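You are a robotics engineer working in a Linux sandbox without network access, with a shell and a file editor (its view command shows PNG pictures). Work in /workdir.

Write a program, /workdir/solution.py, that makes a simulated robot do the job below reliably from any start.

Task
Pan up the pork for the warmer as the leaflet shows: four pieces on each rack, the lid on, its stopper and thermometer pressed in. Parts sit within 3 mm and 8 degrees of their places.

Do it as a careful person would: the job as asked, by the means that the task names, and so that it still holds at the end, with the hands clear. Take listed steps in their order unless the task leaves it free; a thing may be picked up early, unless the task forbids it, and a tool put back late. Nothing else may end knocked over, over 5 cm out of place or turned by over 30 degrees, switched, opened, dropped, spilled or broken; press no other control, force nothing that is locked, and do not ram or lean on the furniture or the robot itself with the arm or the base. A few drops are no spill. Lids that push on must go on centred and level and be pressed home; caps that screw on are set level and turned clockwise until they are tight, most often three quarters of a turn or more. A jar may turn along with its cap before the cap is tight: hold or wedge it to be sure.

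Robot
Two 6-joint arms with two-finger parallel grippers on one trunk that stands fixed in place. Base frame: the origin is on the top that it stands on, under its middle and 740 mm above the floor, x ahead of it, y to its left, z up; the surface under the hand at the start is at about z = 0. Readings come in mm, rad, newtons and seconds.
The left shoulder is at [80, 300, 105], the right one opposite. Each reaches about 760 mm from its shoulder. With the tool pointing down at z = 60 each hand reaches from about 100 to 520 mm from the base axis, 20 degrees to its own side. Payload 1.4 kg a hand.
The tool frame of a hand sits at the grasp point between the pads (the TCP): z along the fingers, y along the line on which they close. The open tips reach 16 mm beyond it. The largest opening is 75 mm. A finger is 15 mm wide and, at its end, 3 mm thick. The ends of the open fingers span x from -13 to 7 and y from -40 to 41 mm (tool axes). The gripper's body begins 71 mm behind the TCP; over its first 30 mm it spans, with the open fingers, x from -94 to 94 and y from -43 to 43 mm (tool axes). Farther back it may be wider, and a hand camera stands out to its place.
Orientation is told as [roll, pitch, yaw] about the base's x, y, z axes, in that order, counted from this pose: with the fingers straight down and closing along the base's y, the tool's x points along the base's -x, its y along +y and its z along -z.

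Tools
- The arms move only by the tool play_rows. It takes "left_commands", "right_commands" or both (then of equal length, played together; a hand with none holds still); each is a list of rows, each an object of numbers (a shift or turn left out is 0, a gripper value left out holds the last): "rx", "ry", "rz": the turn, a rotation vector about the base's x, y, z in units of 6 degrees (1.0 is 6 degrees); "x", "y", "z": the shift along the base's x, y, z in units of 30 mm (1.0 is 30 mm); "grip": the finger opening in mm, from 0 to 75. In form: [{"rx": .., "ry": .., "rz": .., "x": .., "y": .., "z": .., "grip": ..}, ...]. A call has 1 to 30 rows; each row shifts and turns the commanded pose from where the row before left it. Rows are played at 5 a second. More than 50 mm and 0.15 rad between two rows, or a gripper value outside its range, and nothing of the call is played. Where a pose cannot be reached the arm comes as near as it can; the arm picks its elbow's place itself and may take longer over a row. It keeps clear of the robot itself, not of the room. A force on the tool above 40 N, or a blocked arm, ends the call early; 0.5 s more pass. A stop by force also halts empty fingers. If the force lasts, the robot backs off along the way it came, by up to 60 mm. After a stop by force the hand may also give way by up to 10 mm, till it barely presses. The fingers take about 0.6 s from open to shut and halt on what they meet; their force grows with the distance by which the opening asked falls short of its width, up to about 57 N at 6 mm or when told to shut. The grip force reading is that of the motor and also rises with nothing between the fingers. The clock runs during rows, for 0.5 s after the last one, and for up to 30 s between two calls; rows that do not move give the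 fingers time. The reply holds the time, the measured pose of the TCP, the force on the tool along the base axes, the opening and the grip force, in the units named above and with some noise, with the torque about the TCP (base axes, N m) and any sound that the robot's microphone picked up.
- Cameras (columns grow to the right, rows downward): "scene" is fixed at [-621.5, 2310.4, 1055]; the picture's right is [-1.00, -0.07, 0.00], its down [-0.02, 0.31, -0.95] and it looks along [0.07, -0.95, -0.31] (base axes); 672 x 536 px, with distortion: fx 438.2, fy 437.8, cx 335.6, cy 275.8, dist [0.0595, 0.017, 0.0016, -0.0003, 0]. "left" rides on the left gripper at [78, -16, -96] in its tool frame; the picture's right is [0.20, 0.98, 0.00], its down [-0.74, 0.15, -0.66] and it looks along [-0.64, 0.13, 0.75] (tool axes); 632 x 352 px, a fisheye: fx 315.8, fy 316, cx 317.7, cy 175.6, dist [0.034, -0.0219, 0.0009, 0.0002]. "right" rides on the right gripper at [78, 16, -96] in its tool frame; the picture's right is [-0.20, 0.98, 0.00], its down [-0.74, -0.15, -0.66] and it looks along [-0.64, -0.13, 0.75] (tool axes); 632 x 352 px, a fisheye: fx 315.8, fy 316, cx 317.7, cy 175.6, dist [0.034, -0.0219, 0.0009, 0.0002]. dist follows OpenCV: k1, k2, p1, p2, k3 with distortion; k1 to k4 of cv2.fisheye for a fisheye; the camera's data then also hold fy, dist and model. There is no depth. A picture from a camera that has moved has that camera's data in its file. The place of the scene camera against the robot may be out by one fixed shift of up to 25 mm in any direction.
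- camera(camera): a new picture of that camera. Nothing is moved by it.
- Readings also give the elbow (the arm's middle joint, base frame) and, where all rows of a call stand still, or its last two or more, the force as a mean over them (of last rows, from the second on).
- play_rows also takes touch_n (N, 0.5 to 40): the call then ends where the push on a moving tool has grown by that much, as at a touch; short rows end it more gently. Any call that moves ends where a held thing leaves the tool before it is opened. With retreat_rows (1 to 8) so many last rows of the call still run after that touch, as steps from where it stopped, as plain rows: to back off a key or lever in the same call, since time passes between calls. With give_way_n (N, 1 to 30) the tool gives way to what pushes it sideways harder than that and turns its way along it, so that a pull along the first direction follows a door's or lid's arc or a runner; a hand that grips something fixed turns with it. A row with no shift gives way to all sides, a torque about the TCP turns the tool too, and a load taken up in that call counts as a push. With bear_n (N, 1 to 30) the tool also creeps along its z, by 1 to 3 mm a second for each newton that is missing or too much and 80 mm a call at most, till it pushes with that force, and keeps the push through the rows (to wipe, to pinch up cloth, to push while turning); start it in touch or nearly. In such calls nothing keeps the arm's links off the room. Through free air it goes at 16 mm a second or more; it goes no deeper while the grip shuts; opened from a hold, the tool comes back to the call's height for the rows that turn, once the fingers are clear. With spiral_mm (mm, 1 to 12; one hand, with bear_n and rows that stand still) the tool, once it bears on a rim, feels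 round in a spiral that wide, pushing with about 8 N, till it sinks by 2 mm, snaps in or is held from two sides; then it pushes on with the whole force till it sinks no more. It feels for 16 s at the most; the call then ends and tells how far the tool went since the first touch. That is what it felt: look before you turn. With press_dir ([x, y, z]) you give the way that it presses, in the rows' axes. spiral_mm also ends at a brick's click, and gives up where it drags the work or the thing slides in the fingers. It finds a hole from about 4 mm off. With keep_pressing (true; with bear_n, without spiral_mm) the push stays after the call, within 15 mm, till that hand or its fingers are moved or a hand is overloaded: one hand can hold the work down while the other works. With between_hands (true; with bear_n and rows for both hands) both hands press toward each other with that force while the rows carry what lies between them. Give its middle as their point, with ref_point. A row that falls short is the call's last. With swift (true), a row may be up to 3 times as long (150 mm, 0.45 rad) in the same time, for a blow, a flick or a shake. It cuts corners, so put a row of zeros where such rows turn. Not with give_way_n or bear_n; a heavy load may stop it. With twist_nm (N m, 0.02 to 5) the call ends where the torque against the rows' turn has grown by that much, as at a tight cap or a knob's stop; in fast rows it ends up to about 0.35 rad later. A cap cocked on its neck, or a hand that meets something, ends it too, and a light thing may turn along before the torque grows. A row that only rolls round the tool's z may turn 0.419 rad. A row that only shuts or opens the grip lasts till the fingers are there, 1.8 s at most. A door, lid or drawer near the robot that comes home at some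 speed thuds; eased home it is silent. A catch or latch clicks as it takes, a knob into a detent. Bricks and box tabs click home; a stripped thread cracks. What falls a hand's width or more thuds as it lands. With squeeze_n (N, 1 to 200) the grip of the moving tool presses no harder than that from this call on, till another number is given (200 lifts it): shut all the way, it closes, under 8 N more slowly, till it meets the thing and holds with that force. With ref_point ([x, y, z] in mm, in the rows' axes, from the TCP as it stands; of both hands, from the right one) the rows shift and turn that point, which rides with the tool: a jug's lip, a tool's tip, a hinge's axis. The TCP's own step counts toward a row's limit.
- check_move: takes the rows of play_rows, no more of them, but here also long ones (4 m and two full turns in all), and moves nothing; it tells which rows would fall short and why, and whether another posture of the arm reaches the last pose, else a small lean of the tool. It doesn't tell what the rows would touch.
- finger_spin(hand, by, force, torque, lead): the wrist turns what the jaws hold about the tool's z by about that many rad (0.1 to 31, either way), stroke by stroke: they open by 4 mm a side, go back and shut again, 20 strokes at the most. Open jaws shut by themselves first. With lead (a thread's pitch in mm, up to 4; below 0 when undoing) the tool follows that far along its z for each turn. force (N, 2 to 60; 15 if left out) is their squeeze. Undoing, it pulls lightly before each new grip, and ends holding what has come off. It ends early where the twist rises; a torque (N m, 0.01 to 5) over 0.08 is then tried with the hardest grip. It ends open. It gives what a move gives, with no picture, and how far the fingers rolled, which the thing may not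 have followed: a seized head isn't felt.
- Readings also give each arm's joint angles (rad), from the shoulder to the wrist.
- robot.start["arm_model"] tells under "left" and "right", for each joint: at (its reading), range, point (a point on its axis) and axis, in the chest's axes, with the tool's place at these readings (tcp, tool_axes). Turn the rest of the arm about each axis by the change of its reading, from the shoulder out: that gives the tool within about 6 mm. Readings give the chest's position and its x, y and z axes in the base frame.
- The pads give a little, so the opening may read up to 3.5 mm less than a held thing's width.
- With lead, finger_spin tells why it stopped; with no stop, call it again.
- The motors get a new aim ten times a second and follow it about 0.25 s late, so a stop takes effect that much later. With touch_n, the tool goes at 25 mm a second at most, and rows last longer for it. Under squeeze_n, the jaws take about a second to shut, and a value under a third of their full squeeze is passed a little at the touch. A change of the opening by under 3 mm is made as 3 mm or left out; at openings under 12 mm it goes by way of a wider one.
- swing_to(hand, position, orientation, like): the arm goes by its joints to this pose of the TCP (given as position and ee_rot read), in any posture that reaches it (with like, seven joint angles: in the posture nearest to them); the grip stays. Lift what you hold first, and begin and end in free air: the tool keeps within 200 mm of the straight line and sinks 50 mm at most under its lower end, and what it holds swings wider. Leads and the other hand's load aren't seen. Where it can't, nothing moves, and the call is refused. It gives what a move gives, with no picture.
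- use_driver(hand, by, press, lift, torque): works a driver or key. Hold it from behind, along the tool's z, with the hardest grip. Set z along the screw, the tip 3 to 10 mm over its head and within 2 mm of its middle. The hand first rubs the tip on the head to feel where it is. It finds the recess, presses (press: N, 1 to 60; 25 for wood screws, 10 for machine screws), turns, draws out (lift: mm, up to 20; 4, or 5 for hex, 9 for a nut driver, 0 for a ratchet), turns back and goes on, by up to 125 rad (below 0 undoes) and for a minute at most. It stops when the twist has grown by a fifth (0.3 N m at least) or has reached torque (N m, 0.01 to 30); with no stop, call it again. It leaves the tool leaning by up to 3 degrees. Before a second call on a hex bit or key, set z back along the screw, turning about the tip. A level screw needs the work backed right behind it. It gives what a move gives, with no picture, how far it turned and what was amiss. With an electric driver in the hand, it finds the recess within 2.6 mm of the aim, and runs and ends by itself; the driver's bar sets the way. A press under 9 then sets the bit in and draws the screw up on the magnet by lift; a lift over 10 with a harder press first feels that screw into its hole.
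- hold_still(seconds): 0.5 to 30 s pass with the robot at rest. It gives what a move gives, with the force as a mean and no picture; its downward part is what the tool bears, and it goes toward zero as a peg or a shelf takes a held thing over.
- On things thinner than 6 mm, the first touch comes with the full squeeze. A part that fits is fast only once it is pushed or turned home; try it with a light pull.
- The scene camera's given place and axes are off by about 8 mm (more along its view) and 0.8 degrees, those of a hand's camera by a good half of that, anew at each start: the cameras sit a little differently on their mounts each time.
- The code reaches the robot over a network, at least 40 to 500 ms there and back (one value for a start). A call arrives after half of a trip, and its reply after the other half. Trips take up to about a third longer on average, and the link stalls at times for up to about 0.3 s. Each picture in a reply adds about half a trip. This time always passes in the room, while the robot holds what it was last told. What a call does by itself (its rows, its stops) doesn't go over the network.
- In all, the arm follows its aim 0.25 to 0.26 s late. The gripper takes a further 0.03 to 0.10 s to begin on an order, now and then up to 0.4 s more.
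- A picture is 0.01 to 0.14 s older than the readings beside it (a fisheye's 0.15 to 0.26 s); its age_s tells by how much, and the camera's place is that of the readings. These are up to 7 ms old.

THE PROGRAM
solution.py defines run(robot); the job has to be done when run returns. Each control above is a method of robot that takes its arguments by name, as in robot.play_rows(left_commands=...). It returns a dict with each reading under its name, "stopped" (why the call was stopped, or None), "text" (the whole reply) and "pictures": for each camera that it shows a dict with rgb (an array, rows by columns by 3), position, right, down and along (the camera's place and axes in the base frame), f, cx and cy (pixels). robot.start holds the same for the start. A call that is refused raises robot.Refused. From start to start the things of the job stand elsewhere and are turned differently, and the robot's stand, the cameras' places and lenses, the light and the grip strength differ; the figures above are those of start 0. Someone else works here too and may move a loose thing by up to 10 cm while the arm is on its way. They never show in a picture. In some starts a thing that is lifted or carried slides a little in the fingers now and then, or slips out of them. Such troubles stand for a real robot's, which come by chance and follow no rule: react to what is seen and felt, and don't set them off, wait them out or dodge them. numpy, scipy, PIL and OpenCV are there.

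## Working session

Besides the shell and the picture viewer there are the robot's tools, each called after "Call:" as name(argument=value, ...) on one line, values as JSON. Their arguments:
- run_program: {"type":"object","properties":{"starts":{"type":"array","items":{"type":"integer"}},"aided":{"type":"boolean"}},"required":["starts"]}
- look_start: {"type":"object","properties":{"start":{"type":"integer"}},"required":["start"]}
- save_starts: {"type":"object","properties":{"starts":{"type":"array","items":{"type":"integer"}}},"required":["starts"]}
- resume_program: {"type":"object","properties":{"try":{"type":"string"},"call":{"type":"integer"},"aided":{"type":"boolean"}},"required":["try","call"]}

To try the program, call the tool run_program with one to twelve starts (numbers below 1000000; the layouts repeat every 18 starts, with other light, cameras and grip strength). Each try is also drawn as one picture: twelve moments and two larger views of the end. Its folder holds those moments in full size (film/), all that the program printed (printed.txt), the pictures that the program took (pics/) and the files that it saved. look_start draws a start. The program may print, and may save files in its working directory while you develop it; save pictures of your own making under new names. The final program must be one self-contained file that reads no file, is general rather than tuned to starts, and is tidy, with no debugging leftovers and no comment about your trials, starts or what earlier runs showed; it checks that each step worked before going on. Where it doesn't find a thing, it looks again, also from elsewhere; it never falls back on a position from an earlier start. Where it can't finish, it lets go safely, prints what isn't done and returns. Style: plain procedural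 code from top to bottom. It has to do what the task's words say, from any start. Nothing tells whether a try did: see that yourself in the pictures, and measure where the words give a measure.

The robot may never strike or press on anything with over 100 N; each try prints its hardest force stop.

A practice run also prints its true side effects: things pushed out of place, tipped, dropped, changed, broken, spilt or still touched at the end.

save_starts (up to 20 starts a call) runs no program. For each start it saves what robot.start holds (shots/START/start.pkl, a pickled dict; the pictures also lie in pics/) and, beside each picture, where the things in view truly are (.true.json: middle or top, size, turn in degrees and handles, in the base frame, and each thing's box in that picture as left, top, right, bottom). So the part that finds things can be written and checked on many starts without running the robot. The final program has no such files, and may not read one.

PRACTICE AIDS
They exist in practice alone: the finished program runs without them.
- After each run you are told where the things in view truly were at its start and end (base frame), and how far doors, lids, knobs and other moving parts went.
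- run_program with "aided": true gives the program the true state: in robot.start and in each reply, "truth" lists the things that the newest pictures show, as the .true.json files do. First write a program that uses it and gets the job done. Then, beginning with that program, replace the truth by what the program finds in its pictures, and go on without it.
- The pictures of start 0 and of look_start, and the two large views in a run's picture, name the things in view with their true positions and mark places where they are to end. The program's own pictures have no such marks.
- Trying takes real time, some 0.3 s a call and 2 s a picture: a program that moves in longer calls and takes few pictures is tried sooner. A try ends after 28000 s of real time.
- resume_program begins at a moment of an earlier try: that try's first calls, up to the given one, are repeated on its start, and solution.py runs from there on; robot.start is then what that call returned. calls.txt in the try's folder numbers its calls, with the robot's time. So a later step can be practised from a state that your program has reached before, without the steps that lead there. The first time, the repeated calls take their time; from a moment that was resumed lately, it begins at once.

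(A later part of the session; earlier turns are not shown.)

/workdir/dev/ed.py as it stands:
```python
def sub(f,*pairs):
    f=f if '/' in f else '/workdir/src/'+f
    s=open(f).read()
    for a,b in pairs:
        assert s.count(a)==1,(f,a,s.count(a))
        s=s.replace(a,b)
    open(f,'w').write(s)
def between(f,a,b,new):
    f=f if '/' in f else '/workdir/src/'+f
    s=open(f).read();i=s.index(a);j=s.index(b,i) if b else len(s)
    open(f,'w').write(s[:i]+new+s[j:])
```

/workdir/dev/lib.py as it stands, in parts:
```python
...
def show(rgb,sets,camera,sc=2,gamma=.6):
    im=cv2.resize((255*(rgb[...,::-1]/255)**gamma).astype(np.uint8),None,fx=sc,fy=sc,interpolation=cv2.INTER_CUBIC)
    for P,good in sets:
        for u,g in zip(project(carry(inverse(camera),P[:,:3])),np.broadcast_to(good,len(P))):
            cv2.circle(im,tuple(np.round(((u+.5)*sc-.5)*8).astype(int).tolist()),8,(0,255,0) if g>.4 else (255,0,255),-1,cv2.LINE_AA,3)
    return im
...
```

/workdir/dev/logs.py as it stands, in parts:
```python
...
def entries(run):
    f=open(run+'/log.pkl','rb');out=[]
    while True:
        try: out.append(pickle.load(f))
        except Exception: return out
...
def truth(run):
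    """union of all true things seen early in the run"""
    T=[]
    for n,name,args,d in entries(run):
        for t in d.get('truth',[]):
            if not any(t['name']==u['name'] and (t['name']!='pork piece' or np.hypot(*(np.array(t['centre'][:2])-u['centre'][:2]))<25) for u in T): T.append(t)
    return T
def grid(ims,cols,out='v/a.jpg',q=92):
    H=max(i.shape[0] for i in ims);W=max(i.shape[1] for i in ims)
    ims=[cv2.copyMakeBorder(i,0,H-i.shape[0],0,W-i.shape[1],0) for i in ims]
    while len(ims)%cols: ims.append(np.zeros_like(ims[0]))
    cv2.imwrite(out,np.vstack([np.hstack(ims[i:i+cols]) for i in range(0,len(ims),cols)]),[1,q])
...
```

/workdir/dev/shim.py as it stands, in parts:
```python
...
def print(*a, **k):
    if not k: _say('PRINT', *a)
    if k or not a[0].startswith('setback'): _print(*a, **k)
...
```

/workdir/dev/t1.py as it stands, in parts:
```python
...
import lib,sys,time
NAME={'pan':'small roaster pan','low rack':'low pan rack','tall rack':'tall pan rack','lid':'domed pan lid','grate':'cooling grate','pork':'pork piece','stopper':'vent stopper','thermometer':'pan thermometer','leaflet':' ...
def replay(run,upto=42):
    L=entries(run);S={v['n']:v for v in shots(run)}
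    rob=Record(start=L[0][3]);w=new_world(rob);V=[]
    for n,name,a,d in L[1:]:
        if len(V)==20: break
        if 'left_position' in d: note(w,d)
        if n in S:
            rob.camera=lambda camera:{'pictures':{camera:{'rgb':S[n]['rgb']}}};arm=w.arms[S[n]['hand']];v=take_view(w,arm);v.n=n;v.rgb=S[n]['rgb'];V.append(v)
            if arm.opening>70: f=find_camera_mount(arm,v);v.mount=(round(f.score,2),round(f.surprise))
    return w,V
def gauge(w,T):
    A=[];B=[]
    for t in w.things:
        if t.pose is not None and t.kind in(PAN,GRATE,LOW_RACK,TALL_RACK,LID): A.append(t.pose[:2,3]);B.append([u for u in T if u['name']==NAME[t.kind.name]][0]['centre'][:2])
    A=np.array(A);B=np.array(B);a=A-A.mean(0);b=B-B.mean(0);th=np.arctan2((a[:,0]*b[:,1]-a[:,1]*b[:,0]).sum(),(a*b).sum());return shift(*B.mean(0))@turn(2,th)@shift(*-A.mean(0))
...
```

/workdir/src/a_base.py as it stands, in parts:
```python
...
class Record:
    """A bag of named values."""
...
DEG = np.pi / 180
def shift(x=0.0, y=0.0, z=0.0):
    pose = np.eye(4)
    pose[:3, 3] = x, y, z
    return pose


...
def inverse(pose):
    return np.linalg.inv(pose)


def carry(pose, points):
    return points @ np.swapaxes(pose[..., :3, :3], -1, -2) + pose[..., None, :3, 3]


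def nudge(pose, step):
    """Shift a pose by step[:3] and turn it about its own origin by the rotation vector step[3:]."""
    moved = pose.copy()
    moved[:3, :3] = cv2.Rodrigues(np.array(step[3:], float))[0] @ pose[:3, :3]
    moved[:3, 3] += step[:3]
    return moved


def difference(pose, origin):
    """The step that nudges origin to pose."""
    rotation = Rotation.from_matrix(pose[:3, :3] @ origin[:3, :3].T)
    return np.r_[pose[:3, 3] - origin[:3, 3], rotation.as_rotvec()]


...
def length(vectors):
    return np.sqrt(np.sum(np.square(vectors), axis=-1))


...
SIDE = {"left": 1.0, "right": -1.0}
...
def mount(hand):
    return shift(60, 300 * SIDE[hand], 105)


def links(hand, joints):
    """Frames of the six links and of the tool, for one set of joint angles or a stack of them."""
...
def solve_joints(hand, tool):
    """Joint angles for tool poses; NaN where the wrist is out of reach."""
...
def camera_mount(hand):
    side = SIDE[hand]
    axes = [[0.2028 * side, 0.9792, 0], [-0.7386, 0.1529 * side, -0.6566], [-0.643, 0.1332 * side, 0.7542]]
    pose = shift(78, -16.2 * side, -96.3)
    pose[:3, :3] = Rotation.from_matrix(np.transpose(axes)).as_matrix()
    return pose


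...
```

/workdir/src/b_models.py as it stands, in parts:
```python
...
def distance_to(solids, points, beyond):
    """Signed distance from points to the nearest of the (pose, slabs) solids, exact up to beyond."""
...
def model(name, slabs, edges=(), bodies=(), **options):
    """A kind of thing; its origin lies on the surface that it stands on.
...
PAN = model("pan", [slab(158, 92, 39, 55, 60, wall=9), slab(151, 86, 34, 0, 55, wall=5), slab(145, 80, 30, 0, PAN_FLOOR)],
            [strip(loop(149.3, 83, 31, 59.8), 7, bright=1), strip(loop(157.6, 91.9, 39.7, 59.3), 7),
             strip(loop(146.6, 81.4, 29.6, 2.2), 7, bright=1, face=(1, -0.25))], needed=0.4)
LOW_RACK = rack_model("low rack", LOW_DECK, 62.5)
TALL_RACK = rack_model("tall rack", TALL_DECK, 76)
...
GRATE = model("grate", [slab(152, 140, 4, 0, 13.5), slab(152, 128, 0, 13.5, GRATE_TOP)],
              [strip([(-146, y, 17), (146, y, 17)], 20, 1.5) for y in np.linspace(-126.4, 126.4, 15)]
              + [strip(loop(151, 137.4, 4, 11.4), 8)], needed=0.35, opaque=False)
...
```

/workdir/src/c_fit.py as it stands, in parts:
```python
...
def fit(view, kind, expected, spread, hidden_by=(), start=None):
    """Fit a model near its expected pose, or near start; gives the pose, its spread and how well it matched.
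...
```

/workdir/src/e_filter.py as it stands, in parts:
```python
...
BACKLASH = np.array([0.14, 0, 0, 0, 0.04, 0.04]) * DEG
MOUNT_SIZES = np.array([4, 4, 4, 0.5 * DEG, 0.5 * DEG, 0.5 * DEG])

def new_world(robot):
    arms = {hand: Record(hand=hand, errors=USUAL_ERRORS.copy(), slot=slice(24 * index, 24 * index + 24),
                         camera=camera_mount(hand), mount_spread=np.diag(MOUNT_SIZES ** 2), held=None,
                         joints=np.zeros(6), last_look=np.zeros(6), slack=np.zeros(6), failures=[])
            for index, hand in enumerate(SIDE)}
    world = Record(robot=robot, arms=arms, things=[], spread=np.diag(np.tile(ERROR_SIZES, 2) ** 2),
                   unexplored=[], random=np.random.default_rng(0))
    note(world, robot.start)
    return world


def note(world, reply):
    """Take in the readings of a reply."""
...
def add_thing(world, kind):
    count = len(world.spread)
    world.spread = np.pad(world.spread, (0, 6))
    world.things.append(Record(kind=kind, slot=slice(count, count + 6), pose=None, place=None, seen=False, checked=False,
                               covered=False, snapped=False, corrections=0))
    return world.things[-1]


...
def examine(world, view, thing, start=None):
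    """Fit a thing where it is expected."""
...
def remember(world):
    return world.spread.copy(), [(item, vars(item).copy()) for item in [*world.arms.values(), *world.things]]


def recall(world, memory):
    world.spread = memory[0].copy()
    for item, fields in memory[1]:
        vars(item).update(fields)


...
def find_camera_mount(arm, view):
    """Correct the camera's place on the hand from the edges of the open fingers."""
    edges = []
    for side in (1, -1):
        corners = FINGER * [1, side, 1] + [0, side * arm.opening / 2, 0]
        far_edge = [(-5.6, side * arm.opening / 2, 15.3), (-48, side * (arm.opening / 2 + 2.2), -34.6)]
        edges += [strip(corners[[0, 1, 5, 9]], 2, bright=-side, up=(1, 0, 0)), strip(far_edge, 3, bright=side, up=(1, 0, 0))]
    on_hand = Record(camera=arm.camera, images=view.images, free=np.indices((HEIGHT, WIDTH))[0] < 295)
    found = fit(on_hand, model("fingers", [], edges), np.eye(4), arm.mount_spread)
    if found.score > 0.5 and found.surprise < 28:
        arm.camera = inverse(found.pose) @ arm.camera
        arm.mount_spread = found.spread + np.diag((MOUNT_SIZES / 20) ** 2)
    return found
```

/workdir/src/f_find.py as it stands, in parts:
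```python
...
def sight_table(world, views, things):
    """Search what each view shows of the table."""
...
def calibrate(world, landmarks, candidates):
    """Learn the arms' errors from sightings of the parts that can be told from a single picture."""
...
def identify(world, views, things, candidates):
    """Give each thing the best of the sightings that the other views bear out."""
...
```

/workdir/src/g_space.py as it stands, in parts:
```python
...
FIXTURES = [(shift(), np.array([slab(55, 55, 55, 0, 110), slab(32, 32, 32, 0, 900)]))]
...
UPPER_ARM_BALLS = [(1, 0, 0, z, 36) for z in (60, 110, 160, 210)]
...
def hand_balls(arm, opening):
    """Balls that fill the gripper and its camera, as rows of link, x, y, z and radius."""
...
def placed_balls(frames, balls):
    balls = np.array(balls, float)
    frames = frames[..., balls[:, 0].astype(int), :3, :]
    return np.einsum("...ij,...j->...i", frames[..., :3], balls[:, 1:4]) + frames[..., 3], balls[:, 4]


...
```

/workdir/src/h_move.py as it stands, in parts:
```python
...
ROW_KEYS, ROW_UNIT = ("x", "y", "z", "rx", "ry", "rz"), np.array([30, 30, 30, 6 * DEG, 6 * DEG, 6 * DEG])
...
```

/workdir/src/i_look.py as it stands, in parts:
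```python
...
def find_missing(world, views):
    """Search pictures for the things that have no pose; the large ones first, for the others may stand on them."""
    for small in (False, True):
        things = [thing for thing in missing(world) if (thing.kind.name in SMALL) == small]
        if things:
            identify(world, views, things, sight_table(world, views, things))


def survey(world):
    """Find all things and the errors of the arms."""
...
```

```bash
cd /workdir; cat > dev/sc1.py <<'EOF'
from snap import *
np.set_printoptions(legacy='1.25',precision=2,suppress=True,linewidth=200)
import glob
def gaps(arm,q,op):
    fr=links(arm.hand,q[None]);c,r=placed_balls(fr,hand_balls(arm,op));own,orr=placed_balls(fr,UPPER_ARM_BALLS)
    g1=(length(c[0][:,None]-own[0])-orr-r[:,None]);g2=distance_to(FIXTURES,c[0],200)-r
    return round(g1.min()),carry(inverse(fr[0,6]),c[0])[g1.min(1).argmin()].round(),round(g2.min()),carry(inverse(fr[0,6]),c[0])[g2.argmin()].round()
for run in sorted(os.path.basename(p) for p in glob.glob('/workdir/runs/01[04]_*')):
    L=entries('/workdir/runs/'+run);w=new_world(Record(start=L[0][3]))
    cmd={h:links(h,w.arms[h].joints)[6] for h in SIDE};prev=0
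    for n,name,a,d in L[1:]:
        if name!='play_rows': continue
        h='left' if 'left_commands' in a else 'right';arm=w.arms[h];note(w,d)
        for r in a[h+'_commands']: cmd[h]=nudge(cmd[h],np.array([r[k] for k in ROW_KEYS])*ROW_UNIT)
        t=d['text']
        if 'snap' in t or "meet the robot" in t:
            q=solve_joints(h,cmd[h]);print(run,n,h[0],'BODY' if 'meet the robot' in t else 'snap',q,gaps(arm,q,arm.opening),'sag',(links(h,arm.joints)[6]-cmd[h])[:3,3].round(),d[h+'_wrist_force'][2])
        if d['stopped'] or 'short by' in t: cmd[h]=links(h,arm.joints)[6]
        if 'meet the robot' in t: break
EOF
OMP_NUM_THREADS=1 python3 dev/sc1.py
```

```text
010_start0 109 l snap [-0.06 -0.23  2.15  0.87  1.48 -0.09] (75, array([ 94., -10., -99.]), 32, array([ 94., -10., -99.])) sag [69.  3. 64.] 15.1
010_start1 100 r snap [1.05 0.68 0.92 0.98 1.5  0.05] (207, array([  81.,    8., -111.]), 174, array([ 91.,  28., -99.])) sag [ 6.  8. 23.] 4.0
010_start10 170 r snap [ 1.24  0.74  1.11  0.79  1.39 -0.29] (233, array([  77.,   25., -111.]), 52, array([-78.,  27., -86.])) sag [ 16.  46. 105.] 11.2
010_start13 134 l snap [ 0.28 -0.35  2.05  1.22  1.57  0.02] (45, array([ 94., -10., -99.]), 50, array([ 94., -10., -99.])) sag [22. -7. 22.] 14.1
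010_start15 106 l snap [-0.18 -0.3   2.12  1.13  1.33 -0.45] (45, array([ 91., -28., -99.]), 24, array([ 91., -28., -99.])) sag [51. -1. 38.] 15.5
010_start15 150 r snap [1.05 0.71 0.98 1.07 1.54 0.02] (188, array([ 94.,  10., -99.]), 156, array([ 91.,  28., -99.])) sag [18. 29. 59.] 9.1
010_start16 183 r snap [1.2  0.64 1.11 1.03 1.91 0.56] (224, array([  55.,    0., -112.]), 102, array([ 94.,  10., -99.])) sag [19. 32. 56.] 11.0
010_start3 154 l snap [-0.09 -0.11  1.92  1.16  1.61  0.15] (82, array([ 94., -10., -99.]), 64, array([ 94., -10., -99.])) sag [32.  5. 30.] 12.9
010_start4 143 l snap [-0.3  -0.35  2.17  1.06  1.26 -0.6 ] (55, array([ 91., -28., -99.]), 13, array([ 91., -28., -99.])) sag [48.  5. 39.] 14.7
010_start5 157 l snap [-0.29 -0.34  2.18  1.14  1.2  -0.72] (51, array([ 91., -28., -99.]), 11, array([ 91., -28., -99.])) sag [56. -0. 39.] 14.9
014_start18 563 l snap [-0.06 -0.17  2.06  0.94  1.5  -0.07] (79, array([ 94., -10., -99.]), 43, array([ 94., -10., -99.])) sag [67.  3. 59.] 17.7
014_start18 593 l BODY [-0.04 -0.92  2.37  1.13  1.59  0.08] (-6, array([ 94., -10., -99.]), -1, array([ 94., -10., -99.])) sag [38.  4. 43.] 7.1
014_start22 625 l BODY [-0.51 -0.58  2.47  0.92  1.03 -0.64] (39, array([ 91., -28., -99.]), -33, array([ 91., -28., -99.])) sag [67. 13. 63.] 16.7
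014_start29 498 r snap [ 1.07 -0.29  2.06  1.18  1.61  0.17] (54, array([ 94.,  10., -99.]), 41, array([ 94.,  10., -99.])) sag [21. 38. 34.] 16.5
014_start29 529 r snap [ 1.2   0.21  1.57  1.12  1.31 -0.49] (145, array([ 91.,  28., -99.]), 89, array([ 5., 22., 15.])) sag [ 4. 25. 30.] 9.8
```

```bash
cd /workdir; awk -F'[][ ]' '$2>=554 && $2<=586' runs/014_start22/dev.txt | cut -c1-190; OMP_NUM_THREADS=1 python3 dev/snap.py stopper,lid 014_start22 556 560 565 568
```

```text
[554 1124s]   look sto:1.0/0.96/0 | stopper True err [0.3 0.7 0. ] yaw -0.0 tilt 0/0
[554 1124s] INSPECT stopper 15 err [0.  0.7 0.1] yaw -0.0 tilt 0/0 => err [0.3 0.7 0. ] yaw -0.0 tilt 0/0
[554 1124s] PLAN left stopper 15 [604.  23.   1.] -> [315. 338. 127.]  cost 2.8 lean 40 tilt 0 cpu 153
[556 1130s]   look sto:1.0/0.92/1 the:1.0/0.63/3 hol:0.8/0.57/16 | stopper True err [ 0.3  0.9 -0.2] yaw -0.0 tilt 0/0
[559 1135s]   look sto:1.0/0.88/3 the:1.0/0.60/5 hol:0.6/0.79/17 | None
[560 1137s]   settle 1  [ 0.8 -1.   1.5] [ 0.1 -0.6 -0.7] 0.3 deg [0.3, 0.3, -0.1]
[561 1138s]   grip (0, 200) 15.3 55.5
[565 1147s]   held True [-2.7  0.4  9. ] [-0.3  4.7  0.5] err [ 9.4 -3.9 -3.4] yaw -0.0 tilt 5/1
[565 1147s]   look lid:0.6/0.51/2 | lid True err [-0.9  0.6 -0.1] yaw 0.5 tilt 0/0
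[566 1149s]   settle 1  [13.8 -4.4 -0.9] [-1.3  1.4  0.1] 0.4 deg [0.9, -0.2, 0.7]
[568 1151s]   held True [0.  0.  0.1] [-0.   0.1 -0.2] err [ 9.  -3.9 -2.8] yaw -0.0 tilt 0/4
[568 1151s]   look lid:0.6/0.53/4 | None
[570 1155s]   settle 2  [-2.3  0.6  1.9] [-0.3  0.2 -1.3] 0.3 deg [0.1, 0.4, -0.5]
[580 1172s] PRESS False calls 9 from z 131.4 moved [-0.2 -1.3 -0.2]
[581 1173s]   grip (31,) 30.9 0.0
[584 1177s]   look lid!:0.5/0.39/2 sto:0.8/0.69/14 | stopper True err [ 3.5 -1.3 -0.5] yaw -0.0 tilt 0/39
[584 1177s] PLACED stopper [7.1 5.  0.5] TRUE off [0.4 3.1] z [125.0, 168.0] yaw -5 tilt 39
[586 1182s]   FOLLOW stopper 15 False [0. 0. 0.] err [ 3.5 -1.4 -0.6] yaw -0.0 tilt 0/39
[586 1182s]   look lid:0.5/0.61/6 sto!:1.0/0.42/10 | stopper False err [ 3.5 -1.4 -0.6] yaw -0.0 tilt 0/39Traceback (most recent call last):
  File "/workdir/dev/snap.py", line 28, in <module>
    w,arm,rgb,T=snap(run,int(a));v=look(w,arm);aim(w,v);sets=[]
                ~~~~^^^^^^^^^^^^
  File "/workdir/dev/snap.py", line 16, in snap
    h,d,f=snaps(run)[n];rgb=cv2.imread(f)[...,::-1].copy()
          ~~~~~~~~~~^^^
KeyError: 560
```

```bash
cd /workdir; OMP_NUM_THREADS=1 python3 dev/snap.py stopper 014_start22 556 559 565 568; python3 - <<'EOF'
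import cv2
im=cv2.imread('/workdir/v/a.jpg');print(im.shape)
cv2.imwrite('/workdir/v/a.jpg',cv2.resize(im,None,fx=.75,fy=.75,interpolation=cv2.INTER_AREA))
EOF
```

```text
(1056, 1896, 3)
```

View /workdir/v/a.jpg

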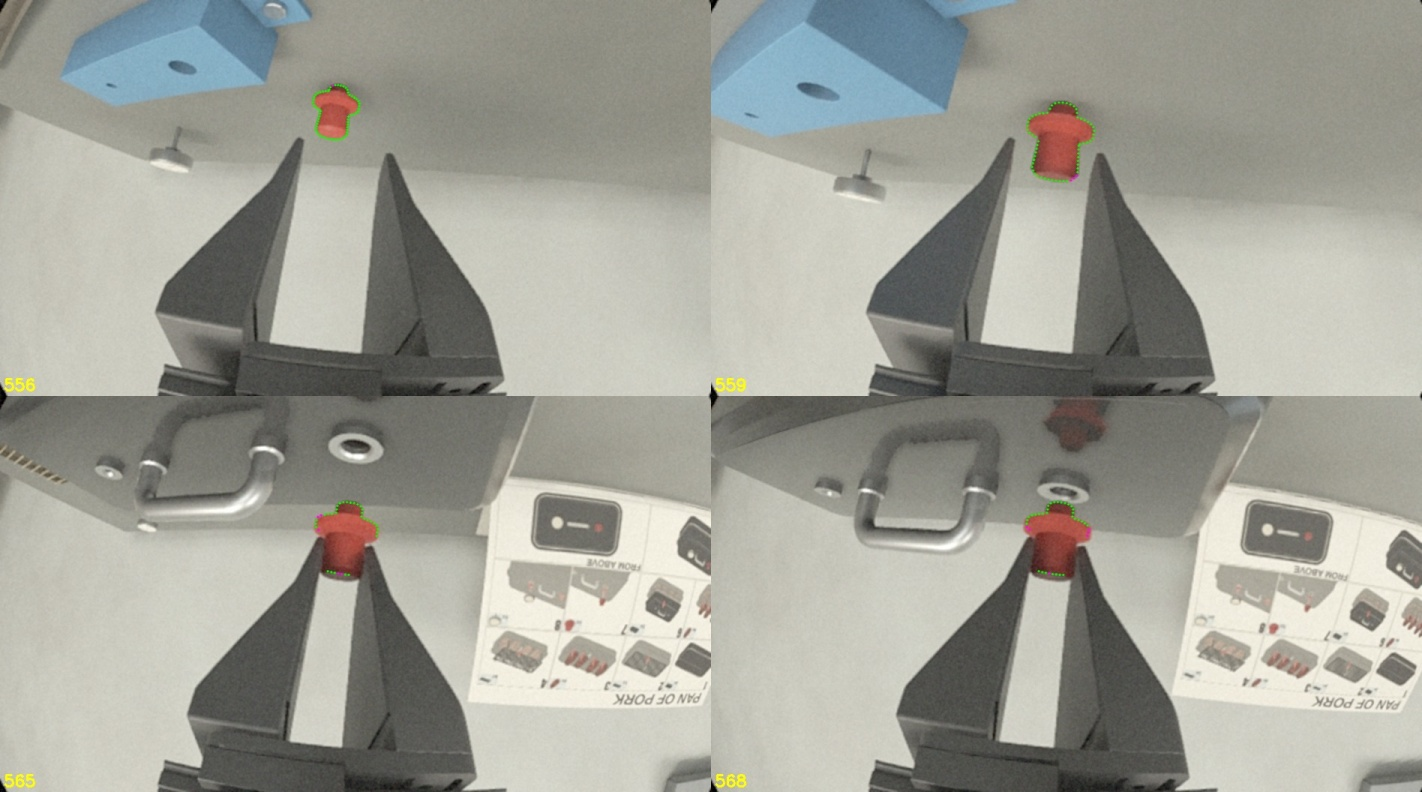

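```bash
cd /workdir; sed -n 30,80p dev/t1.py | cut -c1-260; cat dev/logs.py | cut -c1-220
```

```text
        if t.kind is PORK and u['tilt']<3: ERR.append([*e,dy,dt])
        bad=np.abs(e).max()>(3 if t.kind is not LEAFLET else 10) or abs(dy)>4 or 6<abs(dt)<60
        if bad or verbose: out+=f" {t.kind.name[:4]} {e.round(1)} {dy:.1f} t{u['tilt']}/{u['tilt']+dt:.0f} |"
    return out
def surveyed(run):
    w,V=replay(run);tours=[V,[]];lib.tour=lambda w,stray=0:tours.pop(0);survey(w);return w,V,truth(run)
if __name__=='__main__':
  for s in sys.argv[1:]:
    run='runs/'+s if 'start' in s else f'runs/006_start{s}';t0=time.process_time();w,V,T=surveyed(run)
    print(s,round(time.process_time()-t0),compare(w,T,len(sys.argv)==2),flush=True)
    pickle.dump((w.arms,w.things,w.spread),open(f'/tmp/world{s}.pkl','wb'))
  print('pork rms',np.sqrt(np.mean(np.square(ERR),0)))
import pickle,glob,numpy as np,cv2,os,json
np.set_printoptions(precision=2,suppress=True,linewidth=200)
def entries(run):
    f=open(run+'/log.pkl','rb');out=[]
    while True:
        try: out.append(pickle.load(f))
        except Exception: return out
def shots(run):
    """camera shots of a logged run: dicts with hand, joints, opening, rgb, truth"""
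    out=[];L=entries(run);files=pics(run);k=0
    for n,name,args,d in L:
        if 'left_position' in d: prev=d
        if name=='camera':
            h=args['camera']
            if h=='scene': continue
            out.append(dict(hand=h,joints=np.delete(prev[h+'_joint angles'],2),opening=prev[h+'_grip_width'],rgb=cv2.imread(files[k])[...,::-1].copy(),truth=d.get('truth',[]),n=n,file=files[k],prev=prev));k+=1
    return out
def truth(run):
    """union of all true things seen early in the run"""
    T=[]
    for n,name,args,d in entries(run):
        for t in d.get('truth',[]):
            if not any(t['name']==u['name'] and (t['name']!='pork piece' or np.hypot(*(np.array(t['centre'][:2])-u['centre'][:2]))<25) for u in T): T.append(t)
    return T
def grid(ims,cols,out='v/a.jpg',q=92):
    H=max(i.shape[0] for i in ims);W=max(i.shape[1] for i in ims)
    ims=[cv2.copyMakeBorder(i,0,H-i.shape[0],0,W-i.shape[1],0) for i in ims]
    while len(ims)%cols: ims.append(np.zeros_like(ims[0]))
    cv2.imwrite(out,np.vstack([np.hstack(ims[i:i+cols]) for i in range(0,len(ims),cols)]),[1,q])
def pics(run): return sorted((f for f in glob.glob(run+'/pics/*t.png') if '/000_' not in f),key=lambda f:int(os.path.basename(f).split('_')[0]))
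```

```bash
cd /workdir; cat > dev/sv3.py <<'EOF'
from t1 import *
np.set_printoptions(legacy='1.25',precision=1,suppress=True,linewidth=200)
run='runs/'+sys.argv[1];w,V=replay(run);T=truth(run)
g=lib.observe
def obs(w,v,t,start=None):
    f=g(w,v,t,start)
    if t.kind.name in('pan','grate','low rack','tall rack') and f.share>.15:
        u=[u for u in T if u['name']==NAME[t.kind.name]][0]
        print(f"{v.n:2d}{v.arm.hand[0]} {t.kind.name[:4]} {'ok' if f.good else '--'} sh{f.share:.1f} sc{f.score:.2f} su{f.surprise:.0f}",t.pose[:2,3]-u['centre'][:2],f'd{length(t.pose[:3,3]-v.camera[:3,3]):.0f}',v.arm.errors[:6]/DEG)
    return f
lib.observe=obs
gi=lib.identify
def ident(*a): print('identify');return gi(*a)
lib.identify=ident
tours=[V,[]];lib.tour=lambda w,stray=0:tours.pop(0);survey(w)
EOF
OMP_NUM_THREADS=1 python3 dev/sv3.py 014_start31 | head -70
```

```text
 7r pan ok sh1.0 sc0.77 su1 [-11.4   7.4] d643 [-0.   0.  -0.   1.5 -0.1  1.5]
40l low  ok sh1.0 sc0.75 su13 [ -2.5 -13.6] d495 [ 0.   0.7  1.2  2.6 -0.4 -1.1]
42l low  ok sh0.8 sc0.79 su14 [-12.  -11.4] d404 [-0.1  0.2  1.6  3.7 -0.7 -1.4]
42l low  ok sh0.8 sc0.80 su2 [-12.3 -10. ] d398 [-0.2  0.   1.7  3.6 -0.7 -1.7]
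13r pan ok sh1.0 sc0.67 su3 [4.9 4.5] d538 [ 0.   0.3  0.1 -0.5  0.   3.3]
38l low  ok sh0.7 sc0.75 su13 [-14.   -3.9] d495 [-0.2 -0.6  1.9  2.8 -0.5 -3.4]
24l tall ok sh0.6 sc0.82 su0 [ -3.6 -15.8] d446 [-0.2 -0.7  1.9  2.8 -0.6 -3.6]
24l tall ok sh0.6 sc0.82 su0 [ -3.5 -15.8] d447 [-0.2 -0.8  1.9  2.8 -0.6 -3.6]
28l pan ok sh0.7 sc0.72 su6 [-7.9  2.4] d431 [-0.6 -0.8  2.   2.5 -0.8 -4.1]
26l tall -- sh0.8 sc0.61 su66 [  7.  -11.3] d483 [-0.6 -0.8  2.   2.5 -0.8 -4.1]
38l tall -- sh1.0 sc0.55 su61 [  7.  -11.3] d514 [-0.6 -0.8  2.   2.5 -0.8 -4.1]
38l tall -- sh1.0 sc0.55 su61 [  7.  -11.3] d514 [-0.6 -0.8  2.   2.5 -0.8 -4.1]
42l low  -- sh0.8 sc0.41 su2 [-2.6 -1. ] d397 [-0.6 -0.8  2.   2.5 -0.8 -4.1]
32l pan ok sh0.7 sc0.59 su17 [-5.8  4.5] d466 [-0.8 -0.5  1.8  2.1 -1.  -4.7]
34l grat ok sh0.9 sc0.52 su5 [-2.9 11.3] d525 [-0.9 -0.6  1.8  2.1 -1.1 -4.8]
17r grat ok sh0.5 sc0.67 su10 [-6.4  8.5] d438 [ 0.5  0.4  0.3 -1.   0.8  4.4]
40l low  -- sh0.8 sc0.07 su445 [-3.2 -1.4] d483 [-0.6 -0.6  1.9  2.  -1.1 -4.9]
 9r grat ok sh0.7 sc0.54 su1 [-5.9  8.2] d534 [ 0.5  0.3  0.3 -0.9  0.9  4.4]
36l pan -- sh0.6 sc0.52 su80 [-4.9  3.5] d295 [-0.6 -0.6  1.8  2.  -1.1 -4.9]
11r pan ok sh0.6 sc0.55 su2 [-4.8  3.7] d528 [ 0.4  0.3  0.3 -0.8  0.9  4.2]
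 7r grat ok sh0.7 sc0.52 su3 [-5.9  7.4] d451 [ 0.4  0.1  0.3 -0.7  0.9  4.2]
34l grat ok sh0.9 sc0.49 su8 [-6.   6.4] d529 [-0.6 -0.6  1.8  2.1 -1.2 -4.9]
28l grat ok sh0.9 sc0.44 su15 [-6.6  7.1] d637 [-0.6 -0.8  1.7  2.3 -1.1 -4.9]
42l grat -- sh0.4 sc-0.00 su1 [-6.6  7.1] d839 [-0.6 -0.8  1.7  2.3 -1.1 -4.9]
30l pan ok sh0.9 sc0.48 su22 [-7.4  2.9] d517 [-0.5 -0.7  1.5  2.4 -1.1 -4.7]
 9r grat -- sh0.9 sc0.32 su92 [-6.9  7.2] d533 [ 0.5  0.   0.2 -0.6  0.9  4.2]
 3r grat -- sh0.9 sc0.06 su112 [-6.9  7.2] d587 [ 0.5  0.   0.2 -0.6  0.9  4.2]
11r grat ok sh0.6 sc0.45 su3 [-6.8  6.9] d497 [ 0.5  0.1  0.3 -0.8  0.9  4.2]
17r grat ok sh0.7 sc0.38 su9 [-6.9  6.8] d440 [ 0.6 -0.   0.2 -0.8  1.   4.4]
 7r grat -- sh0.7 sc0.26 su596 [-6.9  6.8] d451 [ 0.6 -0.   0.2 -0.8  1.   4.4]
15r grat -- sh0.7 sc0.02 su406 [-6.9  6.8] d312 [ 0.6 -0.   0.2 -0.8  1.   4.4]
21r grat -- sh0.5 sc-0.03 su85 [-6.9  6.8] d546 [ 0.6 -0.   0.2 -0.8  1.   4.4]
24l grat -- sh0.3 sc-0.00 su0 [-6.9  6.8] d842 [-0.5 -0.7  1.5  2.4 -1.1 -4.8]
26l tall -- sh0.8 sc0.61 su56 [  7.1 -11.6] d482 [-0.5 -0.7  1.5  2.4 -1.1 -4.8]
38l tall -- sh1.0 sc0.55 su51 [  7.1 -11.6] d516 [-0.5 -0.7  1.5  2.4 -1.1 -4.8]
38l tall -- sh1.0 sc0.55 su51 [  7.1 -11.6] d516 [-0.5 -0.7  1.5  2.4 -1.1 -4.8]
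42l low  ok sh0.8 sc0.45 su4 [-2.6 -0.8] d397 [-0.5 -0.7  1.4  2.5 -1.  -4.8]
40l low  -- sh0.8 sc0.06 su475 [-2.6 -0.8] d484 [-0.5 -0.7  1.4  2.5 -1.  -4.8]
36l pan -- sh0.6 sc0.52 su79 [-7.1  3.5] d295 [-0.5 -0.7  1.4  2.5 -1.  -4.8]
42l grat -- sh0.4 sc-0.00 su1 [-6.8  7.1] d840 [-0.5 -0.7  1.4  2.5 -1.  -4.8]
 9r grat -- sh0.9 sc0.28 su91 [-6.8  7.1] d533 [ 0.7 -0.   0.2 -0.8  1.   4.4]
 3r grat -- sh0.9 sc0.05 su238 [-6.8  7.1] d588 [ 0.7 -0.   0.2 -0.8  1.   4.4]
 7r grat -- sh0.7 sc0.26 su595 [-6.8  7.1] d451 [ 0.7 -0.   0.2 -0.8  1.   4.4]
15r grat -- sh0.7 sc0.02 su406 [-6.8  7.1] d312 [ 0.7 -0.   0.2 -0.8  1.   4.4]
21r grat -- sh0.5 sc-0.03 su87 [-6.8  7.1] d546 [ 0.7 -0.   0.2 -0.8  1.   4.4]
identify
 7r pan ok sh1.0 sc0.77 su1 [-6.3  4.8] d643 [ 0.7  0.1  0.1 -0.8  1.   4.5]
36l pan ok sh0.6 sc0.76 su21 [-9.5 11.7] d292 [-0.6 -0.6  0.3  3.  -0.9 -4.9]
38l pan -- sh0.5 sc0.34 su19 [-9.5 11.7] d409 [-0.6 -0.6  0.3  3.  -0.9 -4.9]
28l pan ok sh0.7 sc0.43 su8 [-8.6 13. ] d435 [-0.7 -0.8  0.3  3.2 -0.6 -4.8]
34l pan ok sh0.4 sc0.67 su3 [-8.9 12.4] d468 [-0.7 -0.9  0.1  3.4 -0.7 -4.7]
32l pan ok sh0.7 sc0.47 su10 [-8.9 12.3] d472 [-0.7 -0.8 -0.1  3.5 -0.7 -4.7]
15r pan ok sh0.5 sc0.79 su5 [-8.7 11.6] d515 [ 0.9  0.1  0.1 -0.5  0.8  4. ]
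30l pan ok sh0.8 sc0.64 su13 [-8.  11.4] d515 [-1.  -0.7 -0.2  3.2 -0.8 -4.9]
11r pan ok sh0.6 sc0.56 su4 [-7.7 10.9] d530 [ 1.   0.2  0.3 -0.8  0.9  4.2]
13r pan ok sh1.0 sc0.66 su2 [-7.6 10.6] d537 [ 1.   0.2  0.2 -0.7  0.9  4.1]
24l pan -- sh0.5 sc0.18 su3 [-7.6 10.6] d552 [-1.  -0.7 -0.2  3.2 -0.8 -4.9]
17r pan ok sh0.5 sc0.76 su2 [-7.6 10.4] d599 [ 1.   0.4  0.2 -0.8  0.9  4. ]
 7r pan ok sh1.0 sc0.77 su0 [-7.6 10.4] d644 [ 1.   0.4  0.2 -0.8  0.9  4. ]
26l pan -- sh0.4 sc0.15 su1 [-7.6 10.4] d661 [-1.  -0.7 -0.2  3.2 -0.8 -4.9]
34l grat ok sh0.9 sc0.52 su1 [-0.4  9.5] d530 [-1.  -0.7 -0.3  3.2 -0.8 -4.9]
15r grat ok sh0.6 sc0.43 su3 [-1.5 10. ] d313 [ 1.   0.4 -0.  -0.6  0.9  4. ]
17r grat ok sh0.5 sc0.68 su6 [-3.3  9.4] d442 [ 1.1  0.2  0.3 -0.7  1.   4.1]
 7r grat ok sh0.7 sc0.52 su5 [-3.2  9.8] d451 [ 1.1  0.1  0.4 -0.8  1.   4. ]
13r grat -- sh0.2 sc0.31 su1 [-3.2  9.8] d492 [ 1.1  0.1  0.4 -0.8  1.   4. ]
11r grat ok sh0.6 sc0.45 su0 [-3.3  9.7] d498 [ 1.1  0.1  0.5 -0.8  1.   4. ]
32l grat ok sh0.5 sc0.47 su7 [-3.3  9.2] d514 [-1.1 -0.7 -0.5  3.4 -0.9 -4.9]
34l grat ok sh0.9 sc0.52 su4 [-3.   9.1] d529 [-1.1 -0.7 -0.4  3.3 -0.9 -4.9]
 9r grat ok sh0.7 sc0.54 su1 [-2.8  9.4] d532 [ 1.   0.1  0.5 -0.9  1.   4. ]
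36l grat -- sh0.7 sc0.24 su10 [-2.8  9.4] d541 [-1.1 -0.7 -0.4  3.3 -0.9 -4.9]
```

```bash
cd /workdir; cat > dev/sv4.py <<'EOF'
from t1 import *
import glob
np.set_printoptions(legacy='1.25',precision=1,suppress=True,linewidth=200)
def err(w,T):
    G=gauge(w,T);return max(length((G@t.pose)[:2,3]-[u for u in T if u['name']==NAME[t.kind.name]][0]['centre'][:2]) if t.pose is not None else 99 for t in w.things)
def support(w,V,L):
    tot=0
    for t in L:
        if t.pose is not None:
            for v in V:
                if length(v.camera[:3,3]-t.pose[:3,3])<680:
                    f=examine(w,v,t);tot+=f.good*f.share*f.score
    return tot
for run in sys.argv[1:]:
    w,V=replay(run);T=truth(run)
    L=[add_thing(w,k) for k in(PAN,GRATE,LOW_RACK,TALL_RACK)];C=sight_table(w,V,L);m=remember(w);out=[];t0=time.process_time()
    for k in range(5):
        recall(w,m)
        if k==0: order=list(C)
        elif k==1: order=sorted(C,key=lambda s:s.kind is not PAN)
        elif k==2: order=[s for s in C if s.kind is PAN]
        else: order=sorted(C,key=lambda s:-s.quality*w.random.uniform(.6,1))
        calibrate(w,L,order);identify(w,V,L,list(C));out.append(f'{support(w,V,L):5.1f}/{err(w,T):4.1f}')
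    print(run[5:],*out,round(time.process_time()-t0),flush=True)
EOF
export OMP_NUM_THREADS=1; (python3 dev/sv4.py runs/014_* runs/009_* > v/sa.txt 2>&1 &) ; python3 dev/sv4.py runs/010_* runs/006_start{0,1,2,3} > v/sb.txt 2>&1; sleep 5; cat v/sa.txt v/sb.txt
```

```text
014_start18  15.9/ 0.7  15.9/ 0.7  15.9/ 0.7  15.9/ 0.7  15.9/ 0.7 10
014_start22  15.3/ 1.1  15.3/ 1.2  15.3/ 0.9  15.2/ 1.1  15.3/ 1.2 11
014_start29  15.4/ 0.6  15.4/ 0.6  15.4/ 0.6  15.4/ 0.8  15.4/ 0.7 10
014_start31  11.5/ 9.7  11.1/ 9.7  11.4/ 5.5  11.7/ 6.6  11.1/ 9.6 10
009_start0  17.0/ 0.5  17.0/ 0.6  17.0/ 0.6  17.1/ 0.6  17.0/ 0.6 9
009_start1  16.9/ 0.5  16.9/ 0.7  16.9/ 0.7  16.9/ 0.5  16.9/ 0.5 11
009_start10  17.3/ 0.4  17.3/ 0.4  17.3/ 0.4  17.3/ 0.4  17.3/ 0.4 10
009_start11  16.4/ 1.0  16.4/ 1.0  16.4/ 1.2  16.4/ 1.1  16.4/ 0.4 10
009_start13  16.0/58.9  16.0/59.3  16.0/59.0  16.0/59.3  16.0/59.4 10
009_start14  16.5/ 0.6  16.6/ 0.6  16.5/ 0.6  16.6/ 0.6  16.6/ 0.6 9
009_start15  15.6/ 0.6  15.6/ 0.6  15.6/ 0.7  15.6/ 0.6  15.6/ 0.6 10
009_start2  15.6/ 0.6  15.6/ 0.6  15.6/ 0.6  15.6/ 0.7  15.6/ 0.6 10
009_start3  15.9/ 0.6  15.9/ 0.6  15.9/ 0.7  15.9/ 0.6  15.9/ 1.0 11
010_start0  17.1/ 0.6  17.1/ 0.6  17.1/ 0.5  17.1/ 0.6  17.1/ 0.6 10
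010_start1  16.9/ 0.5  16.9/ 0.7  16.9/ 1.0  16.9/ 0.4  16.9/ 0.5 12
010_start10  17.3/ 0.6  17.3/ 0.6  17.3/ 0.6  17.3/ 0.6  17.3/ 0.6 11
010_start13  15.9/ 1.1  15.9/ 1.1  15.9/ 1.7  15.9/ 1.7  15.9/ 1.1 10
010_start15  15.7/ 0.6  15.7/ 0.6  15.7/ 0.7  15.7/ 0.6  15.7/ 0.6 10
010_start16  15.7/ 0.6  15.7/ 0.7  15.7/ 0.7  15.7/ 0.7  15.7/ 0.6 10
010_start3  15.8/ 0.6  15.8/ 0.6  15.8/ 0.7  15.8/ 0.8  15.8/ 0.7 10
010_start4  13.5/ 1.1  13.5/ 1.1  13.5/ 1.0  13.5/ 1.2  13.5/ 1.1 9
010_start5  14.8/ 0.4  14.8/ 0.4  14.8/ 1.4  14.7/ 3.3  14.8/ 0.4 10
010_start7  17.1/ 1.0  17.1/ 1.2  17.1/ 0.9  17.1/ 1.0  17.1/ 1.0 12
006_start0  17.1/ 0.6  17.1/ 0.6  17.1/ 0.5  17.1/ 0.6  17.1/ 0.6 9
006_start1  17.0/ 0.6  17.0/ 0.7  17.0/ 0.5  17.0/ 0.5  17.0/ 0.5 11
006_start2  15.3/ 0.6  15.3/ 0.6  15.3/ 0.7  15.3/ 0.8  15.3/ 0.7 10
006_start3  15.7/ 0.5  15.6/ 0.5  15.7/ 0.6  15.7/ 0.6  15.7/ 0.5 11
```

```bash
cd /workdir; python3 - <<'EOF'
import sys; sys.path.insert(0,'dev')
from t1 import *
np.set_printoptions(legacy='1.25',precision=2,suppress=True,linewidth=200)
for run in ['014_start18','014_start22','014_start29','014_start31','009_start13','010_start4']:
    L=entries('runs/'+run);w,V=replay('runs/'+run)
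    for h in SIDE:
        p=L[0][3]['pictures'][h];d=difference(w.arms[h].camera,camera_mount(h))
        print(run,h,p['f'],p.get('fy'),p['cx'],p['cy'],p['dist'],d[:3],d[3:]/DEG,[v.mount[0] for v in V if v.arm.hand==h and hasattr(v,'mount')])
EOF
```

```text
014_start18 left 315.8 316.0 317.7 175.6 [ 0.03 -0.02  0.    0.  ] [ 1.66 -0.07 -1.74] [ 0.06 -0.42 -0.12] [0.86, 0.82, 0.37, 0.47, 0.5]
014_start18 right 315.8 316.0 317.7 175.6 [ 0.03 -0.02  0.    0.  ] [4.08 4.88 0.73] [-0.1  -0.46  0.11] [0.86, 0.82, 0.44, 0.45, 0.73]
014_start22 left 315.8 316.0 317.7 175.6 [ 0.03 -0.02  0.    0.  ] [-0.86  5.61  0.26] [-0.19 -0.09 -0.12] [0.89, 0.81, 0.3, 0.65, 0.59]
014_start22 right 315.8 316.0 317.7 175.6 [ 0.03 -0.02  0.    0.  ] [-4.59 -2.61 -0.2 ] [-0.09 -0.44 -0.05] [0.88, 0.65, 0.52, 0.66, 0.79]
014_start29 left 315.8 316.0 317.7 175.6 [ 0.03 -0.02  0.    0.  ] [-0.34  4.39 -1.12] [ 0.08 -0.58 -0.34] [0.83, 0.38, 0.68, 0.64, 0.68]
014_start29 right 315.8 316.0 317.7 175.6 [ 0.03 -0.02  0.    0.  ] [ 3.17  2.17 -1.89] [ 0.21 -0.48 -0.14] [0.88, 0.72, 0.22, 0.76, 0.58]
014_start31 left 315.8 316.0 317.7 175.6 [ 0.03 -0.02  0.    0.  ] [0. 0. 0.] [0. 0. 0.] [0.35, 0.32, 0.27, 0.34, 0.19]
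014_start31 right 315.8 316.0 317.7 175.6 [ 0.03 -0.02  0.    0.  ] [6.01 2.42 0.32] [-0.44 -0.14  0.3 ] [0.88, 0.6, 0.25, 0.75, 0.67]
009_start13 left 315.8 316.0 317.7 175.6 [ 0.03 -0.02  0.    0.  ] [-4.62 -0.13 -1.4 ] [-0.23 -0.47 -0.13] [0.85, 0.77, 0.26, 0.52, 0.55]
009_start13 right 315.8 316.0 317.7 175.6 [ 0.03 -0.02  0.    0.  ] [ 4.25 -4.    2.63] [-0.03 -0.07 -0.  ] [0.86, 0.56, 0.37, 0.77, 0.66]
010_start4 left 315.8 316.0 317.7 175.6 [ 0.03 -0.02  0.    0.  ] [-2.61  0.88 -1.49] [-0.22 -0.25  0.18] [0.83, 0.63, 0.28, 0.65, 0.65]
010_start4 right 315.8 316.0 317.7 175.6 [ 0.03 -0.02  0.    0.  ] [ 0.19 -0.57  2.92] [ 0.11 -0.94 -0.36] [0.86, 0.65, 0.38, 0.69, 0.76]
```

```bash
cd /workdir; cat > dev/mt2.py <<'EOF'
from t1 import *
run='runs/'+sys.argv[1];w,V=replay(run);ims=[]
for v in [v for v in V if v.arm.hand==sys.argv[2] and hasattr(v,'mount')][:4]:
    a=v.arm;a.opening=75;cam=a.camera;ms=a.mount_spread;f=find_camera_mount(a,v)
    print(round(f.score,2),round(f.surprise),f.step)
    ims.append(show(v.rgb,[(f.edges,f.found)],cam,1.2));a.camera=cam;a.mount_spread=ms
grid(ims,2)
EOF
OMP_NUM_THREADS=1 python3 dev/mt2.py 014_start31 left
```

```text
0.31 3 [ 3.76  0.68 -1.97  0.01  0.01 -0.01]
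0.28 2 [ 3.12  0.61 -1.3   0.    0.01 -0.01]
0.22 3 [ 4.18  1.21 -2.78  0.01  0.   -0.  ]
0.33 10 [ 5.15 10.7  -2.7  -0.01  0.01  0.  ]
```

View /workdir/v/a.jpg

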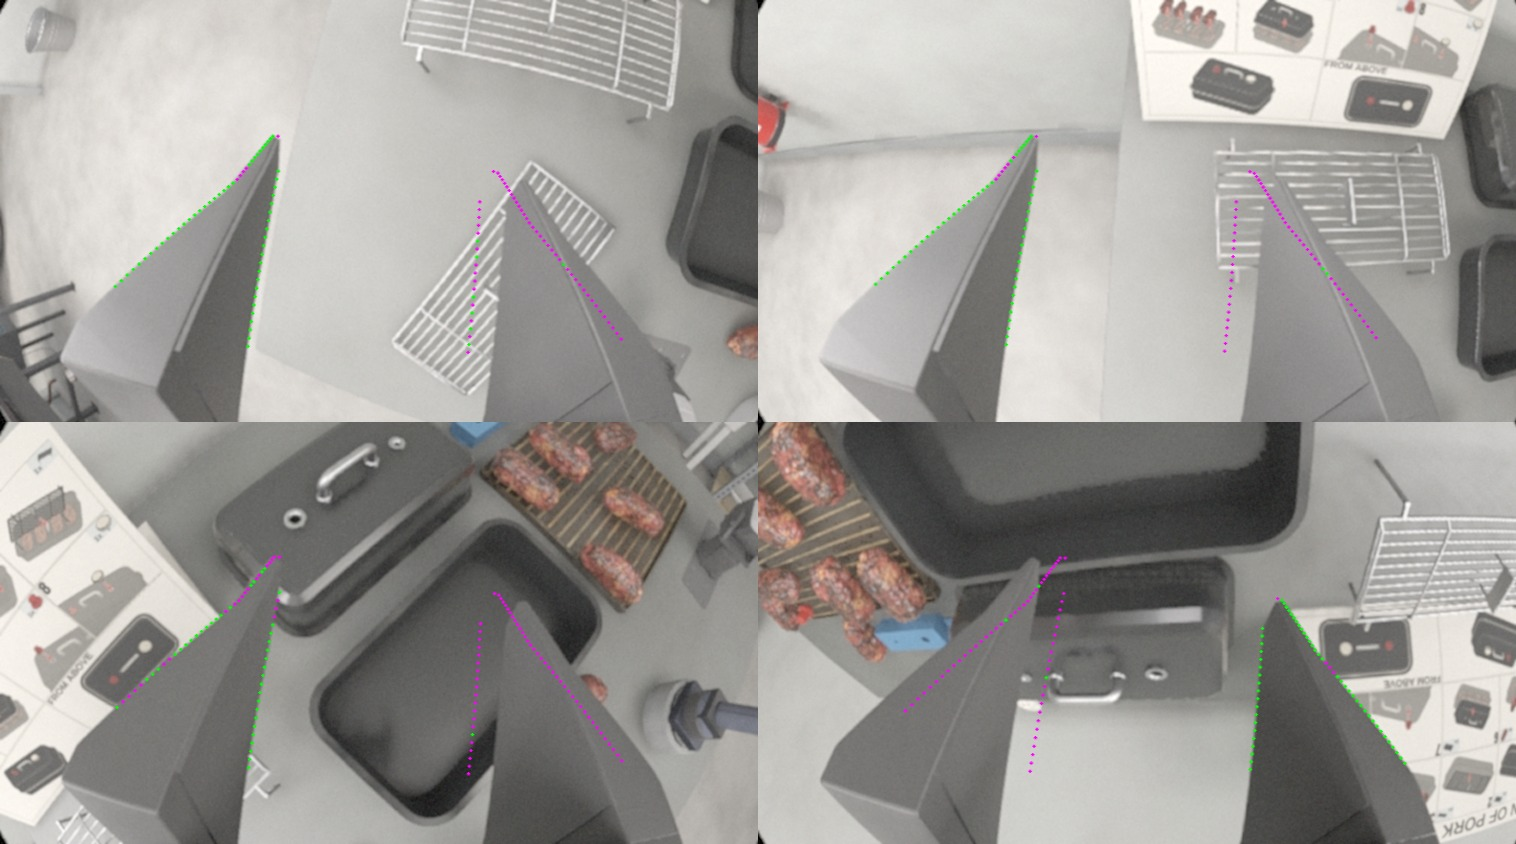

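```bash
cd /workdir; cat > /tmp/e.py <<'EOF'
import sys; sys.path.insert(0,'dev')
from ed import *
sub('e_filter.py',("""    found = fit(on_hand, model("fingers", [], edges), np.eye(4), arm.mount_spread)
    if found.score > 0.5 and found.surprise < 28:
        arm.camera = inverse(found.pose) @ arm.camera
        arm.mount_spread = found.spread + np.diag((MOUNT_SIZES / 20) ** 2)
""","""    starts = [None] if arm.mounted else [shift(*arm.camera[:3, :3] @ step) for step in product((-6, 6), (-6, 6), (-14, -5, 5, 14))]
    found = max((fit(on_hand, model("fingers", [], edges), np.eye(4), arm.mount_spread, start=start) for start in starts),
                key=lambda found: found.score)
    if found.score > 0.55 and found.surprise < 28:
        arm.camera, arm.mounted = inverse(found.pose) @ arm.camera, True
        arm.mount_spread = found.spread + np.diag((MOUNT_SIZES / 30) ** 2)
"""),("MOUNT_SIZES = np.array([4, 4, 4,","MOUNT_SIZES = np.array([6, 5, 6,"),("mount_spread=np.diag(MOUNT_SIZES ** 2), held=None,","mount_spread=np.diag(MOUNT_SIZES ** 2), mounted=False, held=None,"))
EOF
python3 /tmp/e.py; python3 - <<'EOF'
import sys; sys.path.insert(0,'dev')
from t1 import *
import glob
np.set_printoptions(legacy='1.25',precision=1,suppress=True,linewidth=200)
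for run in sorted(glob.glob('runs/014*')+glob.glob('runs/009*')+['runs/010_start16','runs/010_start7']):
    w,V=replay(run);o=run[5:]
    for h in SIDE:
        d=difference(w.arms[h].camera,camera_mount(h));o+=f" {camera_mount(h)[:3,:3].T@d[:3]} {[v.mount[0] for v in V if v.arm.hand==h and hasattr(v,'mount')][:3]}"
    print(o)
EOF
OMP_NUM_THREADS=1 python3 dev/sv4.py runs/014_start31
```

```text
009_start0 [ 4.4 -5.2 -6.5] [0.8, 0.57, 0.4] [1.7 0.6 0.2] [0.86, 0.78, 0.43]
009_start1 [-0.8  0.5 -9.7] [0.87, 0.79, 0.29] [-2.5 -6.5 -7.5] [0.86, 0.77, 0.52]
009_start10 [-0.3 -2.2 -2.4] [0.8, 0.75, 0.49] [1.3 1.3 2.7] [0.86, 0.56, 0.25]
009_start11 [ 4.9 -0.  -4.8] [0.83, 0.27, 0.62] [-4.1 -2.9 -5.4] [0.91, 0.72, 0.2]
009_start13 [-1.   4.2  2.1] [0.86, 0.77, 0.25] [-4.8 -4.3 -0.2] [0.86, 0.56, 0.37]
009_start14 [-1.2 -3.  -0.7] [0.78, 0.63, 0.34] [-1.  -3.  -4.1] [0.86, 0.67, 0.25]
009_start15 [ 3.2  0.4 -3.6] [0.83, 0.76, 0.32] [ 0.4 -4.  -3.7] [0.85, 0.71, 0.36]
009_start2 [-2.3 -0.1  9.4] [0.82, 0.81, 0.3] [-0.8 -1.5 -5.8] [0.86, 0.64, 0.64]
009_start3 [4.5 0.4 7.7] [0.8, 0.41, 0.29] [ 3.7  1.7 -4.5] [0.87, 0.75, 0.38]
009_start4 [0.3 3.1 0.6] [0.84, 0.64, 0.31] [-0.6 -2.   2.2] [0.87, 0.66, 0.38]
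009_start5 [1.5 4.3 6.9] [0.85, 0.71, 0.33] [-0.2  0.8 -1.7] [0.84, 0.72, 0.46]
009_start8 [-0.4 -2.7  9.7] [0.76, 0.71, 0.43] [  0.2   3.3 -12.4] [0.88, 0.79, 0.42]
010_start16 [-1.4 -0.1  0.9] [0.88, 0.85, 0.31] [ 2.1 -2.5 -0.5] [0.86, 0.72, 0.43]
010_start7 [ 5.  -3.3 -6.9] [0.89, 0.85, 0.46] [-2.   3.6 -9.7] [0.86, 0.69, 0.5]
014_start18 [ 0.1 -0.1 -2.3] [0.86, 0.82, 0.37] [ 3.9 -4.2 -2.7] [0.86, 0.82, 0.44]
014_start22 [5.4 1.4 1.5] [0.92, 0.81, 0.3] [-1.6  3.9  3.2] [0.88, 0.65, 0.52]
014_start29 [ 4.1  1.7 -0. ] [0.83, 0.38, 0.68] [ 1.5 -1.4 -3.8] [0.88, 0.72, 0.22]
014_start31 [-6.1 -2.1 20.3] [0.7, 0.64, 0.42] [ 1.1 -5.  -4. ] [0.9, 0.6, 0.25]
014_start31  14.4/ 1.0  14.4/ 1.0  14.4/ 1.2  14.4/ 1.0  14.4/ 1.5 9
```

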